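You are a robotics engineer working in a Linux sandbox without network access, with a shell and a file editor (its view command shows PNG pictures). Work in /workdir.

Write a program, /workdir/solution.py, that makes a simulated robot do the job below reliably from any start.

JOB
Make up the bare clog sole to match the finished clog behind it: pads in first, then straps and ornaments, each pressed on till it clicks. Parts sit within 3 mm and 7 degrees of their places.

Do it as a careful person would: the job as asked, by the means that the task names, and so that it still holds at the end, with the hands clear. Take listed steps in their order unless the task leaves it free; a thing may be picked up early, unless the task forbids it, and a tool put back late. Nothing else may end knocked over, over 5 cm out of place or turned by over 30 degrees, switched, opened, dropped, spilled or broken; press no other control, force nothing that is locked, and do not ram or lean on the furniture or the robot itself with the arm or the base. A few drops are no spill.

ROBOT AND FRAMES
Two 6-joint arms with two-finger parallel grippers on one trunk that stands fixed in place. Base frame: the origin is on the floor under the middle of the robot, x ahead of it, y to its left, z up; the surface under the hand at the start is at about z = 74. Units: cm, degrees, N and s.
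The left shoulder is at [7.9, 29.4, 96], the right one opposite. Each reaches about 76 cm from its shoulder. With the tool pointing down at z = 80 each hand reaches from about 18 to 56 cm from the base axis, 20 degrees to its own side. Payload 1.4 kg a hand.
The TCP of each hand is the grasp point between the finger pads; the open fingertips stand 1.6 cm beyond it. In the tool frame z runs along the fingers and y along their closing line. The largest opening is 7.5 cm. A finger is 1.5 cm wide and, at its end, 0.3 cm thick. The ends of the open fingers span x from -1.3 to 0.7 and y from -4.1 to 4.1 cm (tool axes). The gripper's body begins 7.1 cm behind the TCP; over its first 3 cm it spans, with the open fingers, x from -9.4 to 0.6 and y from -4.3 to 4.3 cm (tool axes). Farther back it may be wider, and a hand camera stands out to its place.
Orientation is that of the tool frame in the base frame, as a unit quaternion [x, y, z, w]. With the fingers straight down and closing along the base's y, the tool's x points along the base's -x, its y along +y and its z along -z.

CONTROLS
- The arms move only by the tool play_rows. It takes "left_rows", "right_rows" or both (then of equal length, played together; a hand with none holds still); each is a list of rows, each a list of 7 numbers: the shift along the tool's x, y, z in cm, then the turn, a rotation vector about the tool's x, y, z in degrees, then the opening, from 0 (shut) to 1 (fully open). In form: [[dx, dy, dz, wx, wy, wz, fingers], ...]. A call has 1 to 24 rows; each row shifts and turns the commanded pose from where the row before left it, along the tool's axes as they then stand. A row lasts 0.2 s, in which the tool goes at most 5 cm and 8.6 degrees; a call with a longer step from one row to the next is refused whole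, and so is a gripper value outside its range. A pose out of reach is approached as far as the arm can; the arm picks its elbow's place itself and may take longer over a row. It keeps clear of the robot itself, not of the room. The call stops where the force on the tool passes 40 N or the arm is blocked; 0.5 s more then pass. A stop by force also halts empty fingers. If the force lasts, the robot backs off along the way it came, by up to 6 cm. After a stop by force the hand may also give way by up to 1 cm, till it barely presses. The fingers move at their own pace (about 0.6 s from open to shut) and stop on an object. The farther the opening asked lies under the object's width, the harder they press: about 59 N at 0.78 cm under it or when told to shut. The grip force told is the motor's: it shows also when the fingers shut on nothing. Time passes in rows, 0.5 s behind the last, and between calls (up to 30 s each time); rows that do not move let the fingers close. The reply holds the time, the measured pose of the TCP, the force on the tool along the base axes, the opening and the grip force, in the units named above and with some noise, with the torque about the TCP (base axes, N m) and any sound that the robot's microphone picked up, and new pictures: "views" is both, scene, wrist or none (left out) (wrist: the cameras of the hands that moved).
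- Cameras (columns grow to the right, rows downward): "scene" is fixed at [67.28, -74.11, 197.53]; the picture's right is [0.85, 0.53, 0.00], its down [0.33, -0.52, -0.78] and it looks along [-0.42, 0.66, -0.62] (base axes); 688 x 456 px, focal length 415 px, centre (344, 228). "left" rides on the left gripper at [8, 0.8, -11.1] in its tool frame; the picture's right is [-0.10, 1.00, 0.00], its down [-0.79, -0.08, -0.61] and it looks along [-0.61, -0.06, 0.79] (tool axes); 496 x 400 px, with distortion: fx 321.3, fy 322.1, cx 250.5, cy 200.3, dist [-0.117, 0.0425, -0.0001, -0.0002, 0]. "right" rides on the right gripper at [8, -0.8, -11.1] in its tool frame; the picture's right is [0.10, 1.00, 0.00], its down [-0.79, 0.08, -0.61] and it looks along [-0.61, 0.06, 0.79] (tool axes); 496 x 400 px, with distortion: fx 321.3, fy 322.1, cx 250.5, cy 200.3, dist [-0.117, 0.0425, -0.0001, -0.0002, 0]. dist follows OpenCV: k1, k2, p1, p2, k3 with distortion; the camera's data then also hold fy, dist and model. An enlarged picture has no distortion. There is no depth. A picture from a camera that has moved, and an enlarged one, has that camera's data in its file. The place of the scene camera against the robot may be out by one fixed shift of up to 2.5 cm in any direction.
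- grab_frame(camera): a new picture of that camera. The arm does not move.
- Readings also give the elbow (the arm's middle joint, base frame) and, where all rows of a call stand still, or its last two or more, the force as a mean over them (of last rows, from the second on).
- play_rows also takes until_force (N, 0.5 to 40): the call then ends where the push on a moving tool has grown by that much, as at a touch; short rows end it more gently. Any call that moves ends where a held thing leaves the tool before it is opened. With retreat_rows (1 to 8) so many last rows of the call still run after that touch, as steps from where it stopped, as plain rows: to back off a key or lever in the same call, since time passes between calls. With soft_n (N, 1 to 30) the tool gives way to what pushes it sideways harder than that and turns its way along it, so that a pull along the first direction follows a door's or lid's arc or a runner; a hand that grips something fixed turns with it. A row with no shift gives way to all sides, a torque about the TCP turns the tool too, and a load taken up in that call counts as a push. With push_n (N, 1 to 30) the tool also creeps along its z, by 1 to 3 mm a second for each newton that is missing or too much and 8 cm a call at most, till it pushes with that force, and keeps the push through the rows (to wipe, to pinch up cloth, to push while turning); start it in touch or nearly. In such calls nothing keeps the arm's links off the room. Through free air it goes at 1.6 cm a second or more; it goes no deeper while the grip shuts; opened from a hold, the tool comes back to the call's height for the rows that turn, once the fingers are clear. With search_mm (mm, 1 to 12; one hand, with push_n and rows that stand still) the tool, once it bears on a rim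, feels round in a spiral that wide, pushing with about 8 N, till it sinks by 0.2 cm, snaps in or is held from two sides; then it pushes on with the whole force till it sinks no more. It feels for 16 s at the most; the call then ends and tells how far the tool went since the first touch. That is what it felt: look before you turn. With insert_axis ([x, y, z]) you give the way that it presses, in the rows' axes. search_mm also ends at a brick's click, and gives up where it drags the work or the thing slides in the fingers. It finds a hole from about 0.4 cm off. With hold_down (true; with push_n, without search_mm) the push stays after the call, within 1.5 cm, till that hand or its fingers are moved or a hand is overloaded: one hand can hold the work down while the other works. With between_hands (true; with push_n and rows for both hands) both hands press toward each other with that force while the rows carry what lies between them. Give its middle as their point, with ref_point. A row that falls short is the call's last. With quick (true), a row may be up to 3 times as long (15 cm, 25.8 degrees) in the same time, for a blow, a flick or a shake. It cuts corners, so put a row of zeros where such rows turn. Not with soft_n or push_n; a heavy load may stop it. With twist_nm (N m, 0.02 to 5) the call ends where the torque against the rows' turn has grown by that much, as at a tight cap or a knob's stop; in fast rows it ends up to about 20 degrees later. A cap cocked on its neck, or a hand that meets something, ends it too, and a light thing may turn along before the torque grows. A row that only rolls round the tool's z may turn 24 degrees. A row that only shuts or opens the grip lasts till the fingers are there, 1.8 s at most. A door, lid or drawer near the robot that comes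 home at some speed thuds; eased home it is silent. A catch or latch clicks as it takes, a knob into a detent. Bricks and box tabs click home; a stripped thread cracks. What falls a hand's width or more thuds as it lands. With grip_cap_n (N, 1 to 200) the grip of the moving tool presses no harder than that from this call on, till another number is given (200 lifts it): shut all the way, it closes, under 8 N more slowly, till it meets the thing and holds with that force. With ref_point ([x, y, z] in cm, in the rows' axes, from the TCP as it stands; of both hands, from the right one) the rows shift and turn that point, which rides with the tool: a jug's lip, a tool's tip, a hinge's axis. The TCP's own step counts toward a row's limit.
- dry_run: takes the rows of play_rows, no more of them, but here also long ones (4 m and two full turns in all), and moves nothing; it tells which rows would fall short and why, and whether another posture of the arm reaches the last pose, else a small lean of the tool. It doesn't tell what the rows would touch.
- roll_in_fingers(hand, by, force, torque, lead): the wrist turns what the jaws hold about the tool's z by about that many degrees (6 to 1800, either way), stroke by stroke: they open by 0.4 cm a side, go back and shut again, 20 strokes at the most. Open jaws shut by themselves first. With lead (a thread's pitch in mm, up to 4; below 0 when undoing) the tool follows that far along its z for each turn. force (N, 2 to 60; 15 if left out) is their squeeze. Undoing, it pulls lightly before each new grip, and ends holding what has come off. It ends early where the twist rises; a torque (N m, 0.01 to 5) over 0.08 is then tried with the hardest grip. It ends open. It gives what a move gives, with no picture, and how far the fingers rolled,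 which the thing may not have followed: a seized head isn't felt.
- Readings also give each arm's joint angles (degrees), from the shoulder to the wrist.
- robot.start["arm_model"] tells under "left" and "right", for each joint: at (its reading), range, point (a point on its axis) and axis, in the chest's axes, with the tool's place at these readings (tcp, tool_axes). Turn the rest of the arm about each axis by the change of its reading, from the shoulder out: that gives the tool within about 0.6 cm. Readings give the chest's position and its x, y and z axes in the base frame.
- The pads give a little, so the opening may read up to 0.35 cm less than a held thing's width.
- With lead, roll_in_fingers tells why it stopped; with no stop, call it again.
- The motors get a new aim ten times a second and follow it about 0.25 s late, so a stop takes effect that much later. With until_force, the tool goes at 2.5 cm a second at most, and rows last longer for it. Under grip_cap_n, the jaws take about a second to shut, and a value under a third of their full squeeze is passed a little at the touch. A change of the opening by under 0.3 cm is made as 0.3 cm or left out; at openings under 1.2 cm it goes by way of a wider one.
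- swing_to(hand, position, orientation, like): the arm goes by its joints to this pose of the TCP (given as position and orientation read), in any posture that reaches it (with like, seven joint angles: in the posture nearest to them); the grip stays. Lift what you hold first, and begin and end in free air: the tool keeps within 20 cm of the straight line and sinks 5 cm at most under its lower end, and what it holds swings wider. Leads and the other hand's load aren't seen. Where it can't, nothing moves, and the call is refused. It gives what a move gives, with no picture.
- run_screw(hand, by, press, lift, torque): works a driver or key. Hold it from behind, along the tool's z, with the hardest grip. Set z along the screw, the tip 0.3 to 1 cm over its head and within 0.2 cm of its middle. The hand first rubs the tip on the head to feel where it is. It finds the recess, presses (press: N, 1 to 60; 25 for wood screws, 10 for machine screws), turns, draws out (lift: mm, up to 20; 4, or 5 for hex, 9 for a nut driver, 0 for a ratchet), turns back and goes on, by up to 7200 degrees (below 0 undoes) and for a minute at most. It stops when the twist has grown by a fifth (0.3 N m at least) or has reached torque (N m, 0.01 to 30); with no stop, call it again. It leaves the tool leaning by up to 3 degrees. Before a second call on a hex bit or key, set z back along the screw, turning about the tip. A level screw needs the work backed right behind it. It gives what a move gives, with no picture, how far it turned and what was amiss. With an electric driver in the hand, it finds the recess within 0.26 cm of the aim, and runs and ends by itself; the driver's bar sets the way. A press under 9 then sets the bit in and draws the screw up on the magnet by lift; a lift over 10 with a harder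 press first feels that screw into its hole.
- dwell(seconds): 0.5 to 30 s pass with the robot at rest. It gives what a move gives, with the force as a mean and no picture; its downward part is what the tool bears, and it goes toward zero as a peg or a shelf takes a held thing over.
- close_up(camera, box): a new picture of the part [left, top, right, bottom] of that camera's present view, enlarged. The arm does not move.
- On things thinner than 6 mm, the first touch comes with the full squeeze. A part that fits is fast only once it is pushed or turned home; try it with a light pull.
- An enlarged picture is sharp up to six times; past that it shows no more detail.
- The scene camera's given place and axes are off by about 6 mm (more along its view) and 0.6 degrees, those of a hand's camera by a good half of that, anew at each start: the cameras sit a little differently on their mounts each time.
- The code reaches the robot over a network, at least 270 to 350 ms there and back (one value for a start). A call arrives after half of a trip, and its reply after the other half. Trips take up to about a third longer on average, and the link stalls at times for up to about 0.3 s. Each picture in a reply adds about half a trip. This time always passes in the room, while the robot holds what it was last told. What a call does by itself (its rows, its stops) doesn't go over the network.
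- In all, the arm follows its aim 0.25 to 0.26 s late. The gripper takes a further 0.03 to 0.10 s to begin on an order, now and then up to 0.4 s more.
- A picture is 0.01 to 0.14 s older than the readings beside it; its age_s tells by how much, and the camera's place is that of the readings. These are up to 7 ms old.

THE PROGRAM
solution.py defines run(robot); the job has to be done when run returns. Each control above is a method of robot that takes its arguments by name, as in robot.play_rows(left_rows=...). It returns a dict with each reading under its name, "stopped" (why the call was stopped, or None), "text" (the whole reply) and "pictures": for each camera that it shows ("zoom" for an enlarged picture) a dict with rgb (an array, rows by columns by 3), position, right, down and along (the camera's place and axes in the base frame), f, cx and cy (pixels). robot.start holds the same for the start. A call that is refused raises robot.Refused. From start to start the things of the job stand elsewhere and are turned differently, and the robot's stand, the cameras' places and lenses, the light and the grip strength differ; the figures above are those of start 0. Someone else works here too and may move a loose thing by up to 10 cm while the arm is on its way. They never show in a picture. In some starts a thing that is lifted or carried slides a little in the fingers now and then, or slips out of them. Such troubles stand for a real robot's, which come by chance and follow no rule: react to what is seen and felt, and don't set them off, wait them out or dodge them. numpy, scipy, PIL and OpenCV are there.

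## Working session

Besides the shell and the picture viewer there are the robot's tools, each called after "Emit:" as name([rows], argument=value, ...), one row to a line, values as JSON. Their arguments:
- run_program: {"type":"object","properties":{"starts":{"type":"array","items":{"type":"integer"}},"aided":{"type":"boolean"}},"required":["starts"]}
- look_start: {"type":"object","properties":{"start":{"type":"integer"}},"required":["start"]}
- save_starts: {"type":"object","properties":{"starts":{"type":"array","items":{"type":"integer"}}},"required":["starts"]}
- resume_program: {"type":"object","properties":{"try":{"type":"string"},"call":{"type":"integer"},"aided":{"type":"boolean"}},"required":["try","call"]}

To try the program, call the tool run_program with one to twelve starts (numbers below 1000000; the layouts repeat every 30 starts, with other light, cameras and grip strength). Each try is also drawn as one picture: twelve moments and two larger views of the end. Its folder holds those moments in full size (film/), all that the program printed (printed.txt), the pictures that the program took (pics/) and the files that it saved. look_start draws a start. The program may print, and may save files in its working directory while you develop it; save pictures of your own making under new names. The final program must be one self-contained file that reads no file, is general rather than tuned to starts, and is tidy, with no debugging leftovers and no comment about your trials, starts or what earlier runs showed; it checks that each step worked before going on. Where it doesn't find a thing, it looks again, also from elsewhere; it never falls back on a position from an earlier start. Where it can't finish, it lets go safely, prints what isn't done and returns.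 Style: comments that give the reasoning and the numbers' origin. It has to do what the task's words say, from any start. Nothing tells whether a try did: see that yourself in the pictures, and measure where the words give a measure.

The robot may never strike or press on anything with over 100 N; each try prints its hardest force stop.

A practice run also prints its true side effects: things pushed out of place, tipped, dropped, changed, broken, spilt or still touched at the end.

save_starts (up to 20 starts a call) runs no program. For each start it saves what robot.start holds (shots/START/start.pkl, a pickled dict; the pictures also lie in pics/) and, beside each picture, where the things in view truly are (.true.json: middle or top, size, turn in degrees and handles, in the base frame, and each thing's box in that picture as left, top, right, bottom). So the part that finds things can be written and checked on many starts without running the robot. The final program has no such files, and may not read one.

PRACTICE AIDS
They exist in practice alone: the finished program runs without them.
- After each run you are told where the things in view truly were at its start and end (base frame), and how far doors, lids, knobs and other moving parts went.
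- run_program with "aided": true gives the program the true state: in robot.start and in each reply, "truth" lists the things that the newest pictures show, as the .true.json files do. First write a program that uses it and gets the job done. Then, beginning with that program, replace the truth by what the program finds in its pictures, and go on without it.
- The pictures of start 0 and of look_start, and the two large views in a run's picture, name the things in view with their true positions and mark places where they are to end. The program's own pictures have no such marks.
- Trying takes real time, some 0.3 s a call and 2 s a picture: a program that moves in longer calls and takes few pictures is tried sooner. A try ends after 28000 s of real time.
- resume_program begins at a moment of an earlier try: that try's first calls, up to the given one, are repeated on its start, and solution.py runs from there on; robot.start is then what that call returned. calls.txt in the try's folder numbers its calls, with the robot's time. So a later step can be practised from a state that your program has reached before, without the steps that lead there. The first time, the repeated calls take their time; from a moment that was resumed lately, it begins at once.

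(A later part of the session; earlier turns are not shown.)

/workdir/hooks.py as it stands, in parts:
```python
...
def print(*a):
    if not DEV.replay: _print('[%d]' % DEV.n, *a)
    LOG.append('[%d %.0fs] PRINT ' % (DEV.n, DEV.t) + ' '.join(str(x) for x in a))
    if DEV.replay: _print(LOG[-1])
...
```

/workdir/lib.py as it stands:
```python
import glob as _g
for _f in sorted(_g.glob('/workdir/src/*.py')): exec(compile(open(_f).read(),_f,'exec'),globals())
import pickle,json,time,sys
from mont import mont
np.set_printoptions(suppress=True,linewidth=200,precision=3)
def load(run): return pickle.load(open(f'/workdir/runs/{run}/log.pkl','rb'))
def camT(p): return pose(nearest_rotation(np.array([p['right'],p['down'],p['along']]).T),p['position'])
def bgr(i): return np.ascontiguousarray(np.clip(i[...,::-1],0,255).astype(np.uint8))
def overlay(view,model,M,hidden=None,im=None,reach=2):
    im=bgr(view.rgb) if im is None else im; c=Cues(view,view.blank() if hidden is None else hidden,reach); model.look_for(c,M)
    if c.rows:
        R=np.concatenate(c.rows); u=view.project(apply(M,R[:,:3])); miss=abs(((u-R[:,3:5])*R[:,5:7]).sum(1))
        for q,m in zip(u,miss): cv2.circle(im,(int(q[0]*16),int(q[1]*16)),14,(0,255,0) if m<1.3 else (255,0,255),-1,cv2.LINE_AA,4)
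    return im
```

```bash
cd /workdir; cat src/g_survey.py
```

```text
# ----------------------------------------------------------------------------- getting about and looking


class Survey:
    """Moves the hands through free air, and finds out with their cameras where everything is."""

    # Spots to look at, each seen with about 15 cm around it: first the middle of the mat, then its margins.
    SPOTS = [(44, 12), (30, 8), (58, 10), (56, 34), (42, 36), (28, 34), (28, -12), (42, -12), (56, -12),
             (68, -10), (56, -28), (40, -30), (24, -26), (20, 0), (20, 22), (24, 46), (42, 50), (60, 48),
             (70, 36), (68, 22), (66, 2)]

    def __init__(self, robot):
        self.arms = self.left, self.right = Arm(robot, "left"), Arm(robot, "right")
        self.bench = Bench()
        self.busy = list(self.arms)      # the arms that aren't parked
        self.sole_in_doubt = True

    def gaps(self, arm, q, opening=None):
        """How far the hand and its load would be from the known things, and above the ceiling."""
        balls = Fingers(max(arm.opening, opening or 0, arm.gap)).balls
        if arm.part:
            balls = np.vstack([balls, moved_balls(arm.held, part_balls(arm.part))])
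        balls = moved_balls(arm.tool(q), balls)
        return self.bench.clearance(balls, arm.part), (balls[:, 2] - balls[:, 3]).min() - self.bench.ceiling

    def way_up(self, arm, q, opening=None):
        """Angles that lead from these to above the ceiling.

        Backing out along the fingers keeps their place in the camera's view; where something is in
        the way of that, the hand goes straight up, and beyond its reach it raises the shoulder.
        """
        path = [q]
        while len(path) < 20:
            q = path[-1]
            tool, (gap, over) = arm.tool(q), self.gaps(arm, q, opening)
            if over > 1 and gap > 1.5:
                break
            steps = [arm.solve(goal, q, 1.0) for goal in (tool @ shift(z=-2), shift(z=2) @ tool)] + [q - (0, 2.5, 0, 0, 0, 0)]
            path.append(max((q for q in steps if q is not None), key=lambda q: min(self.gaps(arm, q, opening)[0], 1.5)))
        return path

    def go(self, arm, path, opening=None):
        arm.follow(path, opening, learn=False)
        if arm.stopped:
            raise Setback("the arm was stopped on its way")

    def travel(self, arm, goal, opening=None):
        """Rise and go to these angles by the joints, with the shoulder raised as far as is needed to clear all."""
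        rise = self.way_up(arm, arm.q)
        if len(rise) > 1:
            self.go(arm, rise[1:])
        routes = [(arm.q + up, goal + up) for degrees in (0, 3, 6, 10, 15, 22) for up in [np.array([0, -degrees, 0, 0, 0, 0])]]
        # Close to the shoulder there is no room to raise it: there the hand goes round, 32 cm out and 22 up.
        routes += [(np.r_[arm.q[0], 10, 90, 80, 90, q6], np.r_[goal[0], 10, 90, 80, 90, goal[5]]) for q6 in (arm.q[5], goal[5])]
        best = (-np.inf, None)
        for route in routes:
            path = []
            for a, b in zip((arm.q, *route), (*route, goal)):
                way = difference(arm.tool(b), arm.tool(a))
                count = int(np.ceil(max(np.linalg.norm(way[:3]) / 3, np.abs(b - a).max() / 6.5)))
                path += [a + (b - a) * (i + 1) / count for i in range(count)]
            room = min(min(np.subtract(self.gaps(arm, q, opening), (1, 0))) - 5 * (not arm.allows(q, 0)) for q in path + [goal])
            best = max(best, (room, path), key=lambda option: option[0])
            if room > 0:
                break
        self.go(arm, best[1] + [goal], opening)

    def use(self, arm):
        """Only one arm is over the work at a time; the other waits beside its shoulder, 22 cm up."""
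        for other in self.busy:
            if other is not arm:
                self.travel(other, other.solve(shift(26, 1.37 * other.points[0, 1], BENCH_Z + 23) @ DOWN))
        self.busy = [arm] if arm else []

    def look(self, arm, point, distance, yaw=0, tilt=0, roll=0):
        """A picture with the point a little above the fingertips, from as near the wished angles as can be."""
        out = np.asarray(point) - arm.points[0]
        bearing = np.degrees(np.arctan2(out[1], out[0]))
        for _, more, lean_more, scale in sorted((abs(a) / 2 + abs(b) + 60 * abs(c - 1), a, b, c) for a in (0, -25, 25)
                                                for b in range(-24, 57, 8) for c in (1, 0.85, 1.2, 1.45)):
            tool = turn(z=bearing) @ turn(y=-tilt - lean_more) @ turn(x=roll) @ turn(z=yaw + more) @ DOWN
            tool = shift(*(point - apply(tool @ arm.mount, scale * distance * unit(np.array([0, -0.3, 1]))))) @ tool
            q = arm.solve(tool)
            if q is not None and tilt + lean_more < 45 and min(self.gaps(arm, q)) > 2:
                self.use(arm)
                self.travel(arm, q, None if arm.part else 0.5)
                shot = arm.shoot()
                self.bench.note_mat(shot)
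                return shot
        return None

    def look_at(self, point, distance, yaw=0):
        """As look, with the nearer arm if it can."""
        for arm in sorted(self.arms, key=lambda arm: np.linalg.norm(arm.points[0] - point) - 8 * (arm in self.busy)):
            shot = self.look(arm, point, distance, yaw)
            if shot:
                return shot
        return None

    def shots(self, spots, z=BENCH_Z):
        for spot in spots:
            shot = self.look_at(np.array([*spot, z]), 32)
            if shot:
                yield shot

    def find_sole(self):
        sole = self.bench.sole
        spots = ([] if sole.pose is None else [sole.pose[:2, 3]]) + self.SPOTS
        for shot in self.shots(spots, BENCH_Z + SOLE_HEIGHT):
            fit = search_sole(sole, shot)
            if fit:
                self.sole_in_doubt = False
                return sole.put(fit.place)
        raise Setback("the sole is nowhere to be seen")

    def calibrate(self):
        """Show each camera its own fingers and the sole from seven sides."""
        sole = self.bench.sole
        for _ in range(4):
            self.find_sole()
            sightings, finger_fits = [], []
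            for arm in sorted(self.arms, key=lambda arm: arm not in self.busy):
                for yaw, tilt, roll, distance in ((0, 0, 0, 28), (50, 10, 0, 28), (75, 25, 12, 28), (10, 30, 20, 36),
                                                  (-10, 30, -20, 28), (-75, 20, -12, 28), (-45, 0, 0, 34)):
                    shot = self.look(arm, sole.pose[:3, 3], distance, yaw, tilt, roll)
                    fit = shot and fit_near(sole, shot, sole.pose, (2, 1.5, 3, 4), (24, 16, 10, 6, 4, 3, 2))
                    if shot and fit.score < 0.8:
                        fit = search_sole(sole, shot)
                    if fit:
                        sightings.append((shot, fit))
                        sole.put(fit.place)
                finger_fits += [(arm, fit) for fit in self.see_fingers(arm)]
            if all(sum(shot.arm is arm for shot, _ in sightings) >= 4 for arm in self.arms):
                place, miss = calibrate(self.arms, sightings, finger_fits)
                sole.put(place)
                if miss < 0.4:       # more than that, and the sole was moved meanwhile
                    return
        raise Setback("the cameras could not be calibrated")

    def see_fingers(self, arm):
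        """Fits of the fingers' outline. Wide open, their distance apart also tells how far away they are."""
        arm.set_fingers(FULL_OPENING)
        shot = arm.shoot()
        tool, spread = inv(arm.mount), (0.4, 0.4, 0.4, 0.3, 0.3, 0.3)
        fit = Fit(shot.fingers, shot.view, tool, tool, spread, (14, 10, 6, 4, 3, 2))
        if fit.score < 0.6:
            return []
        zoom = arm.zoom(shot, arm.tool()[:3, 3], 11)
        return [Fit(zoom.fingers, zoom.view, tool, tool, spread, (4, 3, 2), start=fit.pose)]

    def close_up(self, shot, part, place):
        return shot.arm.zoom(shot, apply(place, part.solid.points.mean(0)), 1.6 * np.ptp(part.solid.points, axis=0).max() + 3)

    def confirm(self, part, shot, place):
        """Refit a likely part in an enlarged picture; gives its pose if it fits well, and better than the other pad."""
        zoom, others = self.close_up(shot, part, place), self.bench.in_front(part, place, shot)
        rivals = [pad for pad in self.bench.pads if isinstance(part, Pad) and pad is not part and not pad.seated]
        fits = [fit_part(kind, zoom, place, (0.5, 0.2, 1, 10), (12, 8, 5, 3, 2), others) for kind in [part] + rivals]
        return fits[0].place if fits[0].merit > 0.45 and fits[0].merit >= max(fit.merit for fit in fits) else None

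    def find_pattern(self, clog):
        """Find the finished clog behind the sole, by way of its red or its blue strap."""
        x, y = self.bench.sole.pose[:2, 3]
        top = BENCH_Z + RISER[2] + SOLE_HEIGHT
        for shot in self.shots([(max(x + 18, 60) + a, y + b) for a in (0, 8, -8) for b in (0, -12, 12)], top):
            guesses = [fit.place @ turn(z=spin) @ inv(strap.seat) for strap in clog.parts[-2:] for spin in (0, 180)
                       for fit in search_part(strap, shot, top - strap.depth)[:1] if lean(fit.place) < 45]
            fits = [fit_near(clog, shot, guess, (1, 0.3, 1, 6), (12, 8, 6, 4, 3, 2)) for guess in guesses]
            fit = max(fits, key=lambda fit: fit.count, default=None)
            if fit and fit.score > 0.45 and fit.count > 50:
                return clog.put(fit.place)
        raise Setback("the finished clog is nowhere to be seen")

    def read_pattern(self):
        """Read off which strap of the finished clog carries the flower, and how that is turned."""
        bench = self.bench
        pads, straps, (*_, flower) = make_parts()
        clog, half = Sole(pads + straps), np.array(RISER) / 2
        for part in clog.parts:
            part.seated = True
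        self.find_pattern(clog)
        bench.pattern = [Block(clog.pose, (-half[0], -half[1], -RISER[2] - SOLE_HEIGHT), (half[0], half[1], 0)),
                         Block(clog.pose, (-0.5, -4.5, 0), (10.2, 4.5, 6.4))]
        bench.ceiling = BENCH_Z + CLOG_HEIGHT
        for distance, yaw in ((24, 0), (30, 30), (30, -30), (38, 0)):
            crown = apply(straps[1].pose, (0, 0, straps[1].height + 1))
            shot = self.look_at(crown, distance, yaw)
            if shot:
                clog.put(fit_near(clog, shot, clog.pose, (1, 0.5, 1, 3), (14, 10, 6, 4, 3, 2)).place)
                zoom = shot.arm.zoom(shot, crown, 13)
                fits = [(fit_part(flower, zoom, strap.pose @ shift(z=strap.height) @ turn(z=spin), (0.5, 0.4, 1, 15),
                                  (20, 12, 8, 5, 3, 2)), i) for i, strap in enumerate(straps) for spin in (0, 15, 30, 45)]
                fit, chosen = max(fits, key=lambda pair: pair[0].merit)
                if fit.merit > 0.4 and fit.shown > 0.9:
                    break
        else:
            raise Setback("the finished clog's ornaments can't be made out")
        *brass, flower = bench.ornaments
        for i, strap in enumerate(bench.straps):
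            ornament = flower if i == chosen else brass.pop()
            ornament.strap, ornament.seat = strap, strap.seat @ shift(z=strap.height + 0.06)
        # From this far the turn reads to about 3 degrees, so the nearest round angle is taken.
        flower.seat = flower.seat @ turn(z=round(wrap(heading(inv(clog.pose) @ fit.place), 60), -1))

    def missing(self):
        held = [arm.part for arm in self.arms]
        bench = self.bench      # the big parts come first, since they carry brass too
        return [part for part in bench.straps + bench.pads + bench.ornaments if part.pose is None and part not in held]

    def scan(self, shot):
        """Look in a picture for the parts whose place isn't known."""
        for part in self.missing():
            for fit in search_part(part, shot, BENCH_Z, self.bench.known())[:3]:
                part.pose = self.confirm(part, shot, fit.place)
                if part.pose is not None:
                    break

    def has_gone(self, thing, colour, shot):
        """Whether a picture shows the place of a thing, but hardly any of its colour there."""
        seen = inv(shot.camera) @ thing.pose
        points = apply(seen, thing.solid.points)
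        if points[:, 2].min() < 6 or shot.view.holds(shot.view.project(points)).mean() < 0.7:
            return False
        drawn = thing.solid.paint(shot.view, seen, shot.view.blank())
        shown = drawn & (1 - shot.hidden(self.bench.in_front(thing, thing.pose, shot)))
        return shown.sum() > 0.6 * drawn.sum() and (shown & colour_mask(shot, colour)).sum() < 0.15 * shown.sum()

    def update(self, shot):
        """Someone may have moved things: forget those that a picture shows to be gone, and look for them in it."""
        for part in self.bench.loose():
            if part.pose is not None and self.has_gone(part, part.colour, shot):
                part.lose(part.pose[:3, 3])
        self.scan(shot)

    def find_parts(self, wanted):
        """Look for the missing parts, first where they were last. Only `wanted` has to be found."""
        spots = [part.last for part in self.missing() if part.last is not None]
        shots = self.shots(spots + self.SPOTS * (wanted.pose is None))
        while self.missing() and (shot := next(shots, None)):
            self.scan(shot)
        for part in self.missing():
            part.last = None
        if wanted.pose is None:
            raise Setback("it is nowhere to be seen")
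```

```bash
cd /workdir; cat src/h_job.py; cat dev.py hooks.py; cat x5.py; cat t37.py
```

```text
# ----------------------------------------------------------------------------- the job


class Job(Survey):
    """Takes the parts one by one and presses them home."""

    def __init__(self, robot):
        super().__init__(robot)
        self.planner = Planner(self.arms, self.bench)

    def way_down(self, arm, tool, opening=None):
        """Angles that lead from above the ceiling to HOVER above a pose of the tool."""
        q = arm.solve(shift(z=HOVER) @ tool, margin=1.0)
        if q is None:
            raise Setback("it is out of reach")
        return self.way_up(arm, q, opening)[::-1]

    def approach(self, arm, tool, opening=None):
        """Go to where the way down to a pose begins, and check from there that all is as it was."""
        top = self.way_down(arm, tool, opening)[0]
        self.use(arm)
        self.travel(arm, top, opening)
        shot = arm.shoot()
        self.update(shot)
        return shot

    def descend(self, arm, part, place, grasp):
        if self.planner.cost(arm, part, place, grasp, slack=True) == np.inf:
            raise Setback("the way down is no longer free")
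        way = self.way_down(arm, place @ grasp.tool)
        self.go(arm, way[1:] or way)
        return arm.shoot()

    def sight(self, part, shot, expected):
        """Refit a loose part. If it has been moved, the plan for it is void."""
        if part.pose is not None:
            others = self.bench.in_front(part, part.pose, shot)
            fit = fit_part(part, shot, part.pose, (0.7, 0.15, 0.5, 6), (14, 10, 6, 4, 3, 2), others)
            part.pose = self.confirm(part, shot, fit.place) if fit.merit > 0.2 else None
        if part.pose is None:
            part.lose(expected[:3, 3])
            self.scan(shot)
        if part.pose is None or np.linalg.norm((part.pose - expected)[:3, 3]) > 2:
            raise Setback("it was not where it had been seen")
        # Found afresh, it may have come out turned by a like-looking angle.
        spin = heading(inv(part.pose) @ expected)
        part.pose = level(part.pose) @ turn(z=spin - (0 if part.symmetry == 30 else wrap(spin, part.symmetry)))

    def see_sole(self, shot, spread, reaches):
        sole = self.bench.sole
        fit = fit_near(sole, shot, sole.pose, spread, reaches)
        if fit.score < 0.6:
            self.sole_in_doubt = True
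            raise Setback("the sole was not where it had been seen")
        sole.put(fit.place)

    def see_held(self, arm, shot, slide, pivot):
        """Refit the part in the fingers. They fix it across their faces; along those it may slide and turn.

        An ornament is too small to show its distance, so its height stays as it was felt while that fits.
        """
        part, tool = arm.part, inv(arm.mount)
        zoom = self.close_up(shot, part, arm.tool() @ arm.held)
        zoom.part = shot.part = None
        guess, axes = tool @ arm.held, tool @ turn(y=np.degrees(np.arctan2(arm.held[0, 2], arm.held[2, 2])))
        spread = (slide, 0.05, 0.005 if isinstance(part, Ornament) else slide, 0.5, pivot, 0.7)
        fit = Fit(part, zoom.view, guess, axes, spread, (12, 8, 5, 3, 2), zoom.hidden())
        if fit.score < 0.75:
            slid = (0.6, 0.1, 0.6, 1, 10, 2)
            starts = [Fit(part, shot.view, guess, axes, slid, (10, 6, 4, 3), shot.hidden(),
                          tool @ shift(z=1) @ turn(y=angle) @ shift(z=-1) @ arm.held).pose for angle in (0, -7, 7, -16, 16)]
            other = max((Fit(part, zoom.view, guess, axes, slid, (8, 5, 3, 2), zoom.hidden(), start) for start in starts),
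                        key=lambda fit: fit.count)
            fit = other if other.count > 1.3 * fit.count else fit
        if fit.score < 0.3:
            raise Setback("it can't be made out in the fingers")
        shot.part = part
        shot.held = arm.held = arm.mount @ fit.pose
        return fit

    def feel_height(self, arm, part, grasp, eye):
        """A flat part is held by its top 4 to 6 mm. To get that right, the fingertips touch what it lies on."""
        arm.glide(shift(z=0.4) @ part.pose @ grasp.tool)
        if not arm.touch_down(2) or abs(arm.tips()[:, 2].min() - part.pose[2, 3]) > 0.65:
            part.lose(part.pose[:3, 3])
            self.let_go(arm, grasp.opening)
            raise Setback("the fingers didn't come down beside it")
        part.pose = slid_to_height(part.pose, eye, arm.tips()[:, 2].min())

    def pick(self, part, move):
        arm, grasp, planned = move.arm, move.grasp, part.pose
        arm.clicked = False
        self.sight(part, self.approach(arm, planned @ grasp.tool, grasp.opening), planned)
        shot = self.descend(arm, part, part.pose, grasp)
        self.sight(part, shot, part.pose)
        if not isinstance(part, Strap):
            self.feel_height(arm, part, grasp, shot.camera[:3, 3])
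        goal = part.pose @ grasp.tool
        arm.lower_to(goal)
        arm.set_fingers(0)
        # The pads give, so the gap reads up to 0.35 less than the width held.
        if not max(grasp.width - 0.45, 0.15) < arm.gap < grasp.width + 0.25:
            part.lose(part.pose[:3, 3])
            self.let_go(arm, grasp.opening)
            raise Setback("the fingers didn't shut on it as they should")
        arm.part, arm.held, arm.grip_gap = part, grasp.centred(inv(arm.tool()) @ part.pose), arm.gap
        part.pose = None
        arm.glide(shift(z=HOVER) @ goal)
        self.see_held(arm, arm.shoot(), 0.15, 2)

    def let_go(self, arm, opening):
        arm.part = None
        arm.set_fingers(opening)
        arm.glide(arm.tool() @ shift(z=-BACK_OUT))

    def put_down(self, move):
        arm, part = move.arm, move.arm.part
        grasp = Grasp(inv(arm.held), arm.gap)
        self.approach(arm, move.to @ grasp.tool)
        if self.bench.clearance(moved_balls(move.to, part_balls(part))) < 1:
            raise Setback("the spot for it is no longer free")
        self.descend(arm, part, move.to, grasp)
        arm.glide(shift(z=0.8) @ move.to @ grasp.tool)
        arm.clicked = False
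        arm.touch_down(2)
        arm.nudge(arm.tool(), 1 - arm.load)      # the tool would sink by a centimetre as it let go
        part.pose = level(arm.tool() @ arm.held)
        part.pose[2, 3] = level(move.to)[2, 3] if lean(move.to) > 45 else BENCH_Z
        self.let_go(arm, grasp.opening)

    def offset(self, arm, seat):
        """The held part's pose from its seat, as a step."""
        return unstep(inv(self.bench.sole.pose @ seat) @ arm.tool() @ arm.held)

    def feel_in(self, arm, seat):
        """Steer the part over its hole, bearing on the rim with about 3 N, till it sinks in."""
        part, sole, touches, resting = arm.part, self.bench.sole, 0, 0
        for i in range(60):
            if i % 5 == 0:
                shot = arm.shoot()
                self.see_held(arm, shot, 0.05, 0.7)
                self.see_sole(shot, (0.15, 0.1, 0.3, 0.5), (6, 4, 3, 2))
            off = self.offset(arm, seat)
            sunk = part.depth - off[2]
            # Heights are known to 0.15 cm only, so half the depth will do if it stays there.
            resting = resting + 1 if sunk > part.caught / 2 else 0
            if sunk > part.caught or resting > 6 or arm.clicked:
                return
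            touching = arm.load > (0.6 if sunk > -0.2 else 1.2) * TOUCH
            touches += touching
            if touching and touches > 2 and sunk < -0.08 and isinstance(part, Ornament):
                # It bears on the stud, so it hangs lower in the fingers than it seemed to.
                tool, held = arm.tool(), arm.tool() @ arm.held
                arm.held = inv(tool) @ slid_to_height(held, apply(tool, arm.mount[:3, 3]), held[2, 3] + 0.5 * sunk)
            if touching and touches % 10 == 0:      # it may already hang in the chamfer, held by friction
                arm.press(apply(arm.tool(), arm.held[:3, 3]), 6)
                continue
            # If it doesn't find the hole where the pictures put it, it tries in a widening spiral.
            aside = turn(z=35 * touches)[:2, 0] * np.clip(0.012 * (touches - 4), 0, 0.25)
            if not touching:
                off[2] = off[2] - 0.3 if np.linalg.norm(off[:2] - aside) < 0.2 else part.depth + 0.1
            arm.nudge(sole.pose @ seat @ shift(*aside, off[2]) @ inv(arm.held), 0.6 * (TOUCH - arm.load) * touching)
        raise Setback("it didn't go into its hole")

    def seat(self, move):
        arm, part, sole = move.arm, move.arm.part, self.bench.sole

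        def above(height):
            return sole.pose @ move.to @ shift(z=part.depth + height)

        shot = self.approach(arm, above(0) @ inv(arm.held))
        self.see_held(arm, shot, 0.1, 1.5)
        self.see_sole(shot, (0.7, 0.3, 0.7, 2), (14, 10, 6, 4, 3, 2))
        self.see_sole(self.descend(arm, part, above(0), Grasp(inv(arm.held), arm.gap)), (0.3, 0.15, 0.4, 1), (10, 6, 4, 3, 2))
        arm.glide(above(0.4) @ inv(arm.held))
        arm.clicked = False
        self.feel_in(arm, move.to)
        arm.touch_down(part.depth)
        if isinstance(part, Pad):
            self.press_pad(arm, move)
        else:
            arm.press(apply(arm.tool(), arm.held[:3, 3]), 30)
            if not arm.clicked:
                arm.glide(above(HOVER) @ inv(arm.held), 0.4)
                raise Setback("it didn't click")
            self.let_go(arm, move.grasp.opening)
        part.seated = True
        sole.put(sole.pose)
        self.check_seated(part, arm.shoot())

    def press_pad(self, arm, move):
        """The fingers that hold a pad come to rest on the sole, so it is let go and pressed with their tips."""
        middle = apply(self.bench.sole.pose @ move.to, (0, 0, arm.part.height))
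        self.let_go(arm, move.grasp.opening)
        arm.set_fingers(0)
        tips = arm.tips()
        goal = shift(*(middle - (*tips.mean(0)[:2], tips[:, 2].min()))) @ arm.tool()
        arm.glide(shift(z=0.6) @ goal)
        arm.touch_down(1.5)
        arm.press(middle, 21)
        arm.glide(goal @ shift(z=-BACK_OUT - 2))

    def measure(self, part, shot):
        """How far a seated part is from its place, in cm and degrees; None if it doesn't show there."""
        sole = self.bench.sole
        fit = fit_near(sole, shot, sole.pose, (0.4, 0.2, 0.5, 1.5), (12, 8, 6, 4, 3, 2))
        if fit.score < 0.6:
            return None
        sole.put(fit.place)
        zoom, others = self.close_up(shot, part, part.pose), self.bench.in_front(part, part.pose, shot)
        # A pad's outline can't tell a lean from a turn, so it is fitted level; if it leans, the fit is poor.
        spread, least = ((0.3, 0.02, 0.1, 4), 0.7) if isinstance(part, Pad) else ((0.3, 0.1, 1, 4), 0.4)
        fit = fit_near(part, zoom, part.pose, spread, (24, 16, 10, 6, 4, 3, 2), others)
        off = unstep(inv(part.pose) @ fit.place)
        return (np.linalg.norm(off[:3]), np.linalg.norm(off[3:])) if fit.score > least else None

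    def check_seated(self, part, shot):
        """A pad that lies on the rim of its recess is 0.6 too high, or leans by 6 degrees or more."""
        off = self.measure(part, shot) or self.measure(part, self.look_at(part.pose[:3, 3], 24))
        if not shot.arm.clicked and (off is None or off[0] > 0.25 or off[1] > 4):
            part.seated, part.pose = False, part.pose @ shift(z=part.depth / 2)
            raise Setback("it doesn't sit right")

    def bring_home(self, part):
        """One move after another till the part is seated; after a setback, go on from how things then are."""
        for _ in range(14):
            move = None
            try:
                if self.sole_in_doubt:
                    self.find_sole()
                for arm in self.arms:
                    if arm.part:
                        self.put_down(self.planner.way_out(arm))
                self.find_parts(part)
                move = self.planner.next_move(part)
                self.pick(part, move)
                (self.seat if move.home else self.put_down)(move)
            except Setback as trouble:
                print(f"The {part.name}: {trouble}.")
                if move:
                    self.planner.failed.append((part, move.arm, lean(move.grasp.tool)))
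            if part.seated:
                return
        raise Setback(f"the {part.name} could not be seated")

    def make_up_clog(self):
        bench = self.bench
        self.calibrate()
        self.read_pattern()
        # Low straps go before high ones, and so do their ornaments: then the fingers have most room.
        for part in bench.pads + bench.straps + sorted(bench.ornaments, key=lambda ornament: ornament.strap.height):
            self.bring_home(part)

    def finish(self):
        for arm in self.arms:
            if arm.part:
                self.put_down(self.planner.way_out(arm))
        self.use(None)


def run(robot):
    job = Job(robot)
    for stage in (job.make_up_clog, job.finish):
        try:
            stage()
        except (Setback, robot.Refused) as trouble:
            print(f"Stopped: {trouble}.")
    left = [part.name for part in job.bench.loose()]
    print("Not done: " + ", ".join(left) + "." if left else "The clog is made up.")


# ============================== dev harness (not part of the final program)
import pickle, time, traceback, os, sys
np.set_printoptions(suppress=True, linewidth=200, precision=2)
class DEV:
    replies = []; fits = []; n = 0; truth = {}; job = None; t = 0; replay = False
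class Rec:
    def __init__(s, robot):
        s.robot = robot; s.start = robot.start; s.Refused = getattr(robot, 'Refused', Exception); s.keep('start', {}, robot.start)
    def keep(s, name, kw, r):
        d = dict(r); DEV.t = r.get('time_s', DEV.t)
        if r.get('truth'):
            for nm in {t['name'] for t in r['truth']}: DEV.truth[nm] = [t for t in r['truth'] if t['name'] == nm]
            DEV.fresh = {t['name'] for t in r['truth']}
        DEV.n = len(DEV.replies)
        if not DEV.replay:
            d['pictures'] = {k: {**p, 'rgb': cv2.imencode('.png', p['rgb'], [16, 1])[1]} for k, p in (r.get('pictures') or {}).items()}
        DEV.replies.append((name, kw, d))
        if name != 'start':
            for l in r.get('text', '').split('\n'):
                if l and not l.startswith(('left_', 'right_', 'time', 'chest', 'left joints', 'right joints', 'stops so far')) and name == 'play_rows': say('   TEXT', l[:200])
    def __getattr__(s, name):
        def call(**kw):
            r = getattr(s.robot, name)(**kw); s.keep(name, kw, r); return r
        return call
LOG = []
def say(*a):
    LOG.append('[%d %.0fs] ' % (DEV.n, DEV.t) + ' '.join(str(x) for x in a))
    if DEV.replay: print(LOG[-1])
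TN = {'long pad': 'long clog pad', 'round pad': 'round clog pad', 'yellow strap': 'yellow clog strap', 'red strap': 'red clog strap', 'blue strap': 'blue clog strap'}
def centre(thing, place):
    if isinstance(thing, Sole): return apply(place, (0, 0, -1.7))
    return apply(place, (0, 0, (thing.height + .55) / 2 if isinstance(thing, Strap) else .45 if isinstance(thing, Ornament) else .4))
def vs_truth(thing, place):
    nm = 'bare clog sole' if isinstance(thing, Sole) else TN.get(thing.name, thing.name); c = centre(thing, place)
    if nm not in DEV.truth: return ''
    t = min(DEV.truth[nm], key=lambda t: np.linalg.norm(c - t['centre']))
    return 'vs truth%s %s yaw %.1f/%s tilt %s' % ('' if nm in DEV.fresh else '(old)', c - t['centre'], heading(place), t['yaw'], t['tilt'])
_fit_near = fit_near
def fit_near(thing, shot, place, spread, reaches, others=()):
    f = _fit_near(thing, shot, place, spread, reaches, others); DEV.fits.append((DEV.n, thing, shot, f, shot.hidden(others) if DEV.replay else None)) if DEV.replay else None
    return f
def hook(cls, name, after=None, before=None):
    old = getattr(cls, name) if not isinstance(cls, dict) else cls[name]
    def new(*a, **k):
        if before: before(*a, **k)
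        r = old(*a, **k)
        if after: after(r, *a, **k)
        return r
    if isinstance(cls, dict): cls[name] = new
    else: setattr(cls, name, new)
_run = run
def run(robot):
    t0 = time.process_time()
    try: _run(Rec(robot))
    except Exception: say('EXC', traceback.format_exc()[-1500:]); print('EXC', traceback.format_exc()[-600:])
    if not DEV.replay:
        pickle.dump(DEV.replies, open('replies.pkl', 'wb')); open('log.txt', 'w').write('\n'.join(LOG))
    print('cpu %.0f' % (time.process_time() - t0))
def dbg(thing, shot, fit):
    if DEV.replay: DEV.fits.append((DEV.n, thing, shot, fit, shot.hidden()))
class Hybrid:
    """recorded replies up to call n, then the live robot"""
    def __init__(s, robot, run, n):
        s.R = pickle.load(open('/workdir/runs/%s/replies.pkl' % run, 'rb'))[:n + 1]; s.i = 0; s.robot = robot; s.start = s.dec(s.R[0][2]); s.Refused = robot.Refused
    def dec(s, r): return {**r, 'pictures': {k: {**p, 'rgb': cv2.imdecode(p['rgb'], 1)} for k, p in r['pictures'].items()}}
    def __getattr__(s, name):
        def call(**kw):
            s.i += 1
            if s.i < len(s.R):
                assert s.R[s.i][0] == name, ('DIVERGED', s.i, name)
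                if s.i == len(s.R) - 1 and getattr(DEV, 'cut', None): DEV.cut_now = True
                return s.dec(s.R[s.i][2])
            return getattr(s.robot, name)(**kw)
        return call
def resume(run_, n):
    global run
    inner = run
    def run(robot): inner(Hybrid(robot, run_, n))
def snap(name, shot): cv2.imwrite(name + '.png', np.clip(shot.view.rgb[..., ::-1], 0, 255).astype(np.uint8))
def _cal(r, arms, sightings, ff):
    say('calib miss %.2f' % r[1], 'n', len(sightings), 'scores', [round(f.score, 2) for _, f in sightings], 'fing', [round(f.score, 2) for _, f in ff], vs_truth(DEV.job.bench.sole, r[0]))
    for a in arms: say('   ', a.side, a.offsets, unstep(inv(a.given_mount) @ a.mount))
hook(globals(), 'calibrate', _cal)
hook(Survey, '__init__', lambda r, s, robot: setattr(DEV, 'job', s))
hook(Survey, 'read_pattern', lambda r, s: say('PATTERN', s.bench.pattern[0].pose[:3, 3], '%.1f' % heading(s.bench.pattern[0].pose), [(o.name[:3], o.strap.name[:3], round(float(heading(o.seat)), 1)) for o in s.bench.ornaments]))
hook(Survey, 'confirm', lambda r, s, part, shot, place: say('  confirm', part.name, place[:3, 3], 'REJECTED' if r is None else 'lean %.0f ' % lean(r) + vs_truth(part, r)))
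hook(Survey, 'find_parts', lambda r, s, wanted: s.missing() and say('find_parts missing', [p.name for p in s.missing()]))
hook(Survey, 'find_sole', lambda r, s: say('find_sole', s.bench.sole.pose[:3, 3], '%.1f' % heading(s.bench.sole.pose)))
hook(Survey, 'has_gone', lambda r, s, thing, colour, shot: r and say('GONE', getattr(thing, 'name', 'sole')))
hook(Planner, 'next_move', lambda m, s, part: say('MOVE', part.name, part.pose[:2, 3], 'lean %.0f' % lean(part.pose), m.arm.side, 'tilt %.0f' % (180 - lean(part.pose @ m.grasp.tool)), 'width', m.grasp.width, 'home' if m.home else 'to %s lean %.0f' % (m.to[:2, 3], lean(m.to))))
hook(Job, 'see_held', lambda r, s, arm, *a: say('  held gap %.2f' % arm.gap, unstep(arm.held @ DEV.grasp.tool), 'score %.2f' % r.score, vs_truth(arm.part, arm.tool() @ arm.held)))
hook(Job, 'feel_height', lambda r, s, arm, part, *a: say('  felt z %.2f seen %.2f' % (part.pose[2, 3], DEV.z0)), lambda s, arm, part, *a: setattr(DEV, 'z0', part.pose[2, 3]))
hook(Job, 'pick', before=lambda s, part, move: setattr(DEV, 'grasp', move.grasp))
hook(Job, 'see_sole', lambda r, s, *a: say('  sole', s.bench.sole.pose[:3, 3], '%.1f score %.2f' % (heading(s.bench.sole.pose), DEV.lastfit.score), vs_truth(s.bench.sole, s.bench.sole.pose)))
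hook(Job, 'offset', lambda r, s, arm, seat: say('    off', r, 'load %.1f' % arm.load))
hook(Job, 'feel_in', lambda r, s, arm, seat: say('IN', arm.part.name, 'steps', DEV.n - DEV.n0), lambda s, arm, seat: setattr(DEV, 'n0', DEV.n))
hook(Job, 'measure', lambda r, s, part, shot: say('MEASURE', part.name, r and np.array(r), 'score %.2f' % DEV.lastfit.score))
hook(Job, 'let_go', before=lambda s, arm, opening: say('  let go, load %.1f gap %.2f' % (arm.load, arm.gap)))
hook(Fit, '__init__', lambda r, s, *a, **k: setattr(DEV, 'lastfit', s))
hook(Arm, 'touch_down', lambda r, arm, far: say('  touch_down', r, 'load %.1f' % arm.load, 'clicked' if arm.clicked else ''))
def _press(r, arm, point, hardest):
    say('PRESS', [round(d[arm.side + '_wrist_force'][2]) for nm, _, d in DEV.replies[DEV.n1 + 1:]], 'CLICK' if arm.clicked else 'no click', 'STOPPED' if arm.stopped else '')
hook(Arm, 'press', _press, lambda *a: setattr(DEV, 'n1', DEV.n))
_print = print
def print(*a):
    if not DEV.replay: _print('[%d]' % DEV.n, *a)
    LOG.append('[%d %.0fs] PRINT ' % (DEV.n, DEV.t) + ' '.join(str(x) for x in a))
    if DEV.replay: _print(LOG[-1])
def say(*a):
    LOG.append('[%d %.0fs] ' % (DEV.n, DEV.t) + ' '.join(str(x) for x in a))
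    if DEV.replay: _print(LOG[-1])
def nudge2(arm, goal, sr, sig, kick):
    tool, rates = arm.chain(arm.q + arm.offsets)
    miss = difference(goal, tool)
    for part, most in ((miss[:2], 0.15), (miss[2:3], 0.15), (miss[3:], 1.0)):
        size = np.linalg.norm(part) + 1e-9
        part *= min(0.7 * size, most) / size
    w = 1 / np.array([.03, .03, .03, sr, sr, .15]); J = rates * w[:, None]
    dq = np.linalg.solve(J.T @ J + np.diag(1 / np.array(sig) ** 2), J.T @ (w * miss))
    if kick:
        s = np.sign(dq) * (np.abs(dq) * np.linalg.norm(rates[:3], axis=0) > 0.035)
        dq = dq + kick * np.abs(s) * (s - arm.p) * DEAD_BAND
    q0 = arm.q; arm.play([arm.aim + dq])
    arm.p = np.clip(arm.p + (dq - (arm.q - q0)) / DEAD_BAND, -1, 1)
    arm.p = np.where(np.abs(arm.q - q0) > 0.06, np.sign(arm.q - q0), arm.p)
def _run(robot):
    job = Job(robot); rng = np.random.default_rng(1); job.bench.ceiling = 86
    arm = job.left; job.use(arm); res = []
    V = {'A': None, 'B': (.3, (.3, .3, .25, 1, 1, 1), 0), 'C': (.3, (.3, .3, .25, 1, 1, 1), .4), 'D': (.3, (.3, .5, .5, 1, 1, 1), .25)}
    for rep in range(3):
      for r, tilt in ((57, 30), (44, 0), (50, 16), (32, 0)):
        for k in V:
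            b = rng.uniform(-40, -10); goal = shift(6, 30) @ turn(z=b) @ shift(r + rng.uniform(-1, 1), 0, 90) @ turn(y=-tilt) @ DOWN
            q = arm.solve(shift(z=2.5) @ goal)
            if q is None: goal = goal @ shift(z=-3) @ shift(z=0); goal[2, 3] = 90; q = arm.solve(shift(z=2.5) @ goal)
            if q is None: continue
            job.travel(arm, q); arm.glide(shift(z=.4) @ goal); arm.p = np.clip((arm.aim - arm.q - arm.bias) / DEAD_BAND, -1, 1)
            E = [difference(arm.tool(), goal)]
            for i in range(14):
                g = goal if i < 8 else shift(*(turn(z=rep * 120 + 30)[:3, 0] * .15)) @ goal
                arm.nudge(g) if V[k] is None else nudge2(arm, g, *V[k])
                E.append(difference(arm.tool(), g))
            t0 = arm.tool(); arm.play([arm.q + arm.bias] * 4); E.append(difference(arm.tool(), t0))
            res.append((k, r, arm.q[2], np.array(E)))
    pickle.dump(res, open('res.pkl', 'wb'))
import pickle,glob,sys,numpy as np
np.set_printoptions(suppress=True,precision=2,linewidth=200)
R=sum((pickle.load(open(f,'rb')) for f in glob.glob(f'runs/{sys.argv[1]}*/res.pkl')),[])
for k in sorted({r[0] for r in R}):
    E=np.array([r[3] for r in R if r[0]==k]); lat=np.linalg.norm(E[...,:2],axis=2); rms=lambda a:np.sqrt((a**2).mean(0))
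    print(k,len(E),'\n lat',rms(lat),'\n z  ',rms(E[...,2]),'\n rot',rms(np.linalg.norm(E[...,3:5],axis=2)),'\n yaw',rms(E[...,5])[[0,4,8,14]],'max z',np.abs(E[:,4:15,2]).max(), 'by r',[(r0,round(float(np.sqrt(np.mean([(r[3][5:15,:3]**2).sum(1) for r in R if r[0]==k and r[1]==r0]))),2)) for r0 in (57,50,44,32)])
print(sorted({(r[1],round(r[2]/10)*10) for r in R}))
```

```bash
cd /workdir; python3 t37.py 022; ls runs | tail -20; cat sm.sh raw.py tr.py t36.py ed.py
```

```text
A 18 
 lat [0.11 0.11 0.11 0.12 0.12 0.12 0.14 0.13 0.1  0.14 0.13 0.11 0.12 0.13 0.1  0.07] 
 z   [0.57 0.38 0.29 0.25 0.28 0.32 0.42 0.44 0.47 0.4  0.34 0.34 0.34 0.33 0.3  0.2 ] 
 rot [0.39 0.33 0.32 0.3  0.28 0.29 0.39 0.35 0.32 0.29 0.3  0.3  0.29 0.31 0.23 0.17] 
 yaw [0.17 0.15 0.1  0.11] max z 1.1012562047051802 by r [(57, 0.57), (50, 0.33), (44, nan), (32, 0.19)]
B 18 
 lat [0.16 0.13 0.12 0.14 0.13 0.13 0.1  0.1  0.11 0.14 0.1  0.08 0.1  0.06 0.07 0.05] 
 z   [0.38 0.26 0.25 0.27 0.25 0.22 0.22 0.22 0.21 0.19 0.19 0.18 0.19 0.16 0.13 0.13] 
 rot [0.34 0.34 0.33 0.4  0.38 0.34 0.22 0.21 0.26 0.27 0.34 0.32 0.33 0.33 0.28 0.12] 
 yaw [0.18 0.15 0.09 0.12] max z 0.6747381803712784 by r [(57, 0.22), (50, 0.27), (44, nan), (32, 0.14)]
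C 18 
 lat [0.11 0.07 0.08 0.1  0.09 0.11 0.09 0.08 0.09 0.12 0.12 0.09 0.09 0.08 0.07 0.03] 
 z   [0.34 0.23 0.17 0.17 0.16 0.22 0.18 0.17 0.16 0.17 0.19 0.13 0.12 0.12 0.12 0.1 ] 
 rot [0.32 0.27 0.33 0.38 0.31 0.33 0.23 0.24 0.22 0.23 0.47 0.44 0.38 0.37 0.28 0.07] 
 yaw [0.16 0.16 0.13 0.11] max z 0.6782217952811038 by r [(57, 0.21), (50, 0.22), (44, nan), (32, 0.11)]
D 18 
 lat [0.09 0.1  0.11 0.1  0.1  0.09 0.07 0.07 0.08 0.15 0.13 0.12 0.09 0.1  0.09 0.04] 
 z   [0.44 0.26 0.18 0.15 0.16 0.12 0.15 0.12 0.14 0.18 0.21 0.17 0.16 0.2  0.19 0.07] 
 rot [0.24 0.26 0.28 0.26 0.24 0.28 0.26 0.24 0.24 0.25 0.39 0.39 0.26 0.3  0.31 0.09] 
 yaw [0.14 0.18 0.08 0.1 ] max z 0.5310520737125302 by r [(57, 0.21), (50, 0.22), (44, nan), (32, 0.14)]
[(32, 90), (32, 100), (50, 40), (50, 50), (50, 60), (57, 40), (57, 50)]
012_start2
012_start5
013_start2
013_start5
014_start3
015_start3
016_start3
017_start16
017_start9
018_start1
019_start1
020_start0
020_start2
020_start3
021_start19
021_start21
021_start24
021_start25
022_start1
022_start3
#!/bin/sh
# short summary of runs
for r in "$@"; do echo "== $r"; grep -E "calib|PATTERN|MOVE|PRINT|IN |PRESS|MEASURE|GONE|EXC|missing|TEXT" runs/$r/log.txt | grep -v "heard: snap" | sed -E 's/ [0-9]+s\]/]/; s/scores.*vs/vs/; s/ornament//; s/ +/ /g' | cut -c1-150; done
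"""python3 raw.py RUN a b [a b ...]: commands and readings"""
import sys,io,contextlib
exec(open('/workdir/replay.py').read().split("if __name__")[0])
A=[int(k) for k in sys.argv[2:]]; OUT=[]
def post(r,arm,reply):
    if any(a<=DEV.n<=b for a,b in zip(A[::2],A[1::2])):
        kw=DEV.replies[-1][1]; rows=kw[arm.side+'_rows']
        OUT.append('%d n%d t%.1f pos %s F %s q %s lead %s bias %s gap %.1f'%(DEV.n,len(rows),DEV.t,np.array(reply[arm.side+'_position']),np.round(reply[arm.side+'_wrist_force']).astype(int),np.round(arm.q,1),np.round(arm.aim-arm.q,1),np.round(arm.bias,1)[1:4],arm.gap))
hook(Arm,'read',post)
with contextlib.redirect_stdout(io.StringIO()): replay(sys.argv[1],max(A))
_print('\n'.join(' '.join(o.split()) for o in OUT))
"""python3 tr.py RUN name from to : truth series of a thing (only changes)"""
import pickle,sys
R=pickle.load(open(f'/workdir/runs/{sys.argv[1]}/replies.pkl','rb')); last=None
for i,(nm,kw,r) in enumerate(R):
    if int(sys.argv[3])<=i<=int(sys.argv[4]):
        t=[(t['centre'],t['yaw'],t['tilt']) for t in r.get('truth') or [] if sys.argv[2] in t['name']]
        if t and t!=last: print(i,t); last=t
import sys,io,contextlib
exec(open('/workdir/replay.py').read().split("if __name__")[0])
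OUT=[]
class S: part=None
def pre(s,arm,part,grasp,eye): S.part,S.seen,S.g=part,part.pose.copy(),grasp
hook(Job,'feel_height',None,pre)
def post(r,arm,opening):
    if opening==0 and S.part is not None:
        t=arm.tips(); f=unit(arm.tool()[:3,0]*(-1,-1,0)); c=S.seen[:3,3]
        OUT.append('%d %-14s tilt %2.0f w %.1f  tips fwd %s  z %s side %.2f planned corner %.2f gap %.2f'%(DEV.n,S.part.name,180-lean(arm.tool()),S.g.width,(t-c)@f,t[:,2]-S.part.pose[2,3],(t[0]-c)@np.cross(UP,f),(apply(S.seen@S.g.tool,(0.6,0,TIP))-c)@f,arm.gap)); S.part=None
hook(Arm,'set_fingers',post)
for r in sys.argv[1:]:
    DEV.replies=[]; OUT.append(r)
    with contextlib.redirect_stdout(io.StringIO()): replay(r)
_print('\n'.join(OUT))
def edit(f,*pairs):
    f='/workdir/'+f; s=open(f).read()
    for a,b in pairs:
        if isinstance(a,tuple):
            assert s.count(a[0])==1,(f,a,s.count(a[0])); i=s.index(a[0]); j=s.index(a[1],i+1) if a[1] else len(s); s=s[:i]+b+s[j:]
        else:
            assert s.count(a)==1,(f,a,s.count(a)); s=s.replace(a,b)
    open(f,'w').write(s)
numpy/_core/fromnumeric.py:3860: RuntimeWarning: Mean of empty slice.
  return _methods._mean(a, axis=axis, dtype=dtype,
numpy/_core/_methods.py:144: RuntimeWarning: invalid value encountered in scalar divide
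  ret = ret.dtype.type(ret / rcount)
```

```bash
cd /workdir; cat replay.py; python3 - <<'E'
import pickle,numpy as np
np.set_printoptions(suppress=True,precision=2,linewidth=220)
R=pickle.load(open('runs/022_start1/res.pkl','rb'))
for k,r,q2,E in R:
    if k in 'CD' and r>=50: print(k,r,round(q2),'z',E[:,2])
E
```

```text
"""python3 replay.py RUN  : run the current src offline on the recorded replies; import for DEV.fits / show()"""
exec(open('/workdir/lib.py').read())
for _f in('dev.py','hooks.py'): exec(compile(open('/workdir/'+_f).read(),_f,'exec'),globals())
class End(BaseException): pass
def dec(r): return {**r,'pictures':{k:{**p,'rgb':cv2.imdecode(p['rgb'],1)} for k,p in r['pictures'].items()}}
class Fake:
    def __init__(s,run,upto): s.R=pickle.load(open(f'/workdir/runs/{run}/replies.pkl','rb')); s.start=dec(s.R[0][2]); s.i=0; s.upto=upto
    def __getattr__(s,name):
        def call(**kw):
            s.i+=1
            if s.i>=len(s.R) or s.i>s.upto: raise End
            if s.R[s.i][0]!=name: print('DIVERGED at',s.i,name,s.R[s.i][0]); raise End
            return dec(s.R[s.i][2])
        return call
def replay(r,upto=1e9):
    DEV.replay=True
    try: run(Fake(r,upto))
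    except End: pass
def show(calls,out='v/a.png',cols=3,scale=1,best=True):
    ims=[];labs=[]
    for n in calls:
        F=[f for f in DEV.fits if f[0]==n]
        if not F:
            ims.append(bgr(list(DEV.replies[n][2]['pictures'].values())[0]['rgb']));labs.append(n);continue
        im=bgr(F[0][2].view.rgb); by={}
        for f in F:
            k=id(f[1]) if best else id(f)
            if k not in by or f[3].count>=by[k][3].count*.9: by[k]=f
        for _,thing,shot,f,hid in by.values(): overlay(shot.view,thing,f.pose,hid,im)
        ims.append(im); labs.append('%d '%n+' '.join('%.2f'%f[3].score for f in by.values()))
    cv2.imwrite(out,mont(ims,cols,scale,labs))
if __name__=='__main__':
    calls=[int(c) for c in sys.argv[2:]]
    if calls:
        import io,contextlib
        with contextlib.redirect_stdout(io.StringIO()): replay(sys.argv[1],max(calls))
        show(calls)
    else: replay(sys.argv[1])
C 57 46 z [ 0.1   0.2  -0.12 -0.04 -0.01  0.17  0.09  0.06 -0.03 -0.01 -0.01  0.    0.02 -0.07 -0.07 -0.02]
D 57 44 z [ 0.23 -0.18 -0.15 -0.1  -0.08 -0.   -0.   -0.01 -0.01 -0.17  0.14  0.09 -0.14  0.52  0.44  0.01]
C 50 52 z [ 0.32  0.33  0.21  0.12  0.11  0.16  0.17 -0.06 -0.05  0.24  0.25  0.17  0.15  0.   -0.21  0.02]
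D 50 42 z [ 0.38  0.23  0.14  0.27  0.23 -0.32 -0.21 -0.06 -0.03 -0.07 -0.09 -0.1   0.1  -0.21 -0.19 -0.05]
C 57 43 z [ 0.12 -0.02  0.    0.03  0.06  0.07  0.08  0.1   0.08 -0.32 -0.41  0.06  0.05 -0.14  0.14 -0.02]
D 57 51 z [ 0.35  0.26  0.1  -0.09 -0.16  0.15  0.02  0.02  0.01  0.01 -0.27 -0.15 -0.01 -0.07 -0.06  0.1 ]
C 50 45 z [ 0.36  0.23  0.15 -0.03 -0.06  0.07  0.3  -0.32  0.06 -0.13 -0.42 -0.34 -0.31 -0.31 -0.11 -0.06]
D 50 55 z [ 0.43  0.4   0.39  0.38  0.38  0.11  0.05 -0.08 -0.29 -0.23 -0.36 -0.35 -0.34 -0.29 -0.23 -0.  ]
C 57 49 z [0.43 0.46 0.34 0.13 0.13 0.12 0.11 0.08 0.04 0.06 0.05 0.02 0.02 0.01 0.01 0.03]
D 57 44 z [ 0.25  0.04 -0.03  0.   -0.02 -0.02 -0.    0.   -0.16  0.49  0.53  0.32  0.13  0.09  0.2  -0.12]
C 50 55 z [ 0.4   0.19 -0.04 -0.01  0.02 -0.01 -0.   -0.    0.    0.01  0.01  0.01  0.01  0.01 -0.02 -0.  ]
D 50 54 z [ 0.74  0.27  0.19  0.2   0.14 -0.01 -0.37 -0.27 -0.13 -0.13 -0.13 -0.13 -0.11 -0.11 -0.07 -0.15]
```

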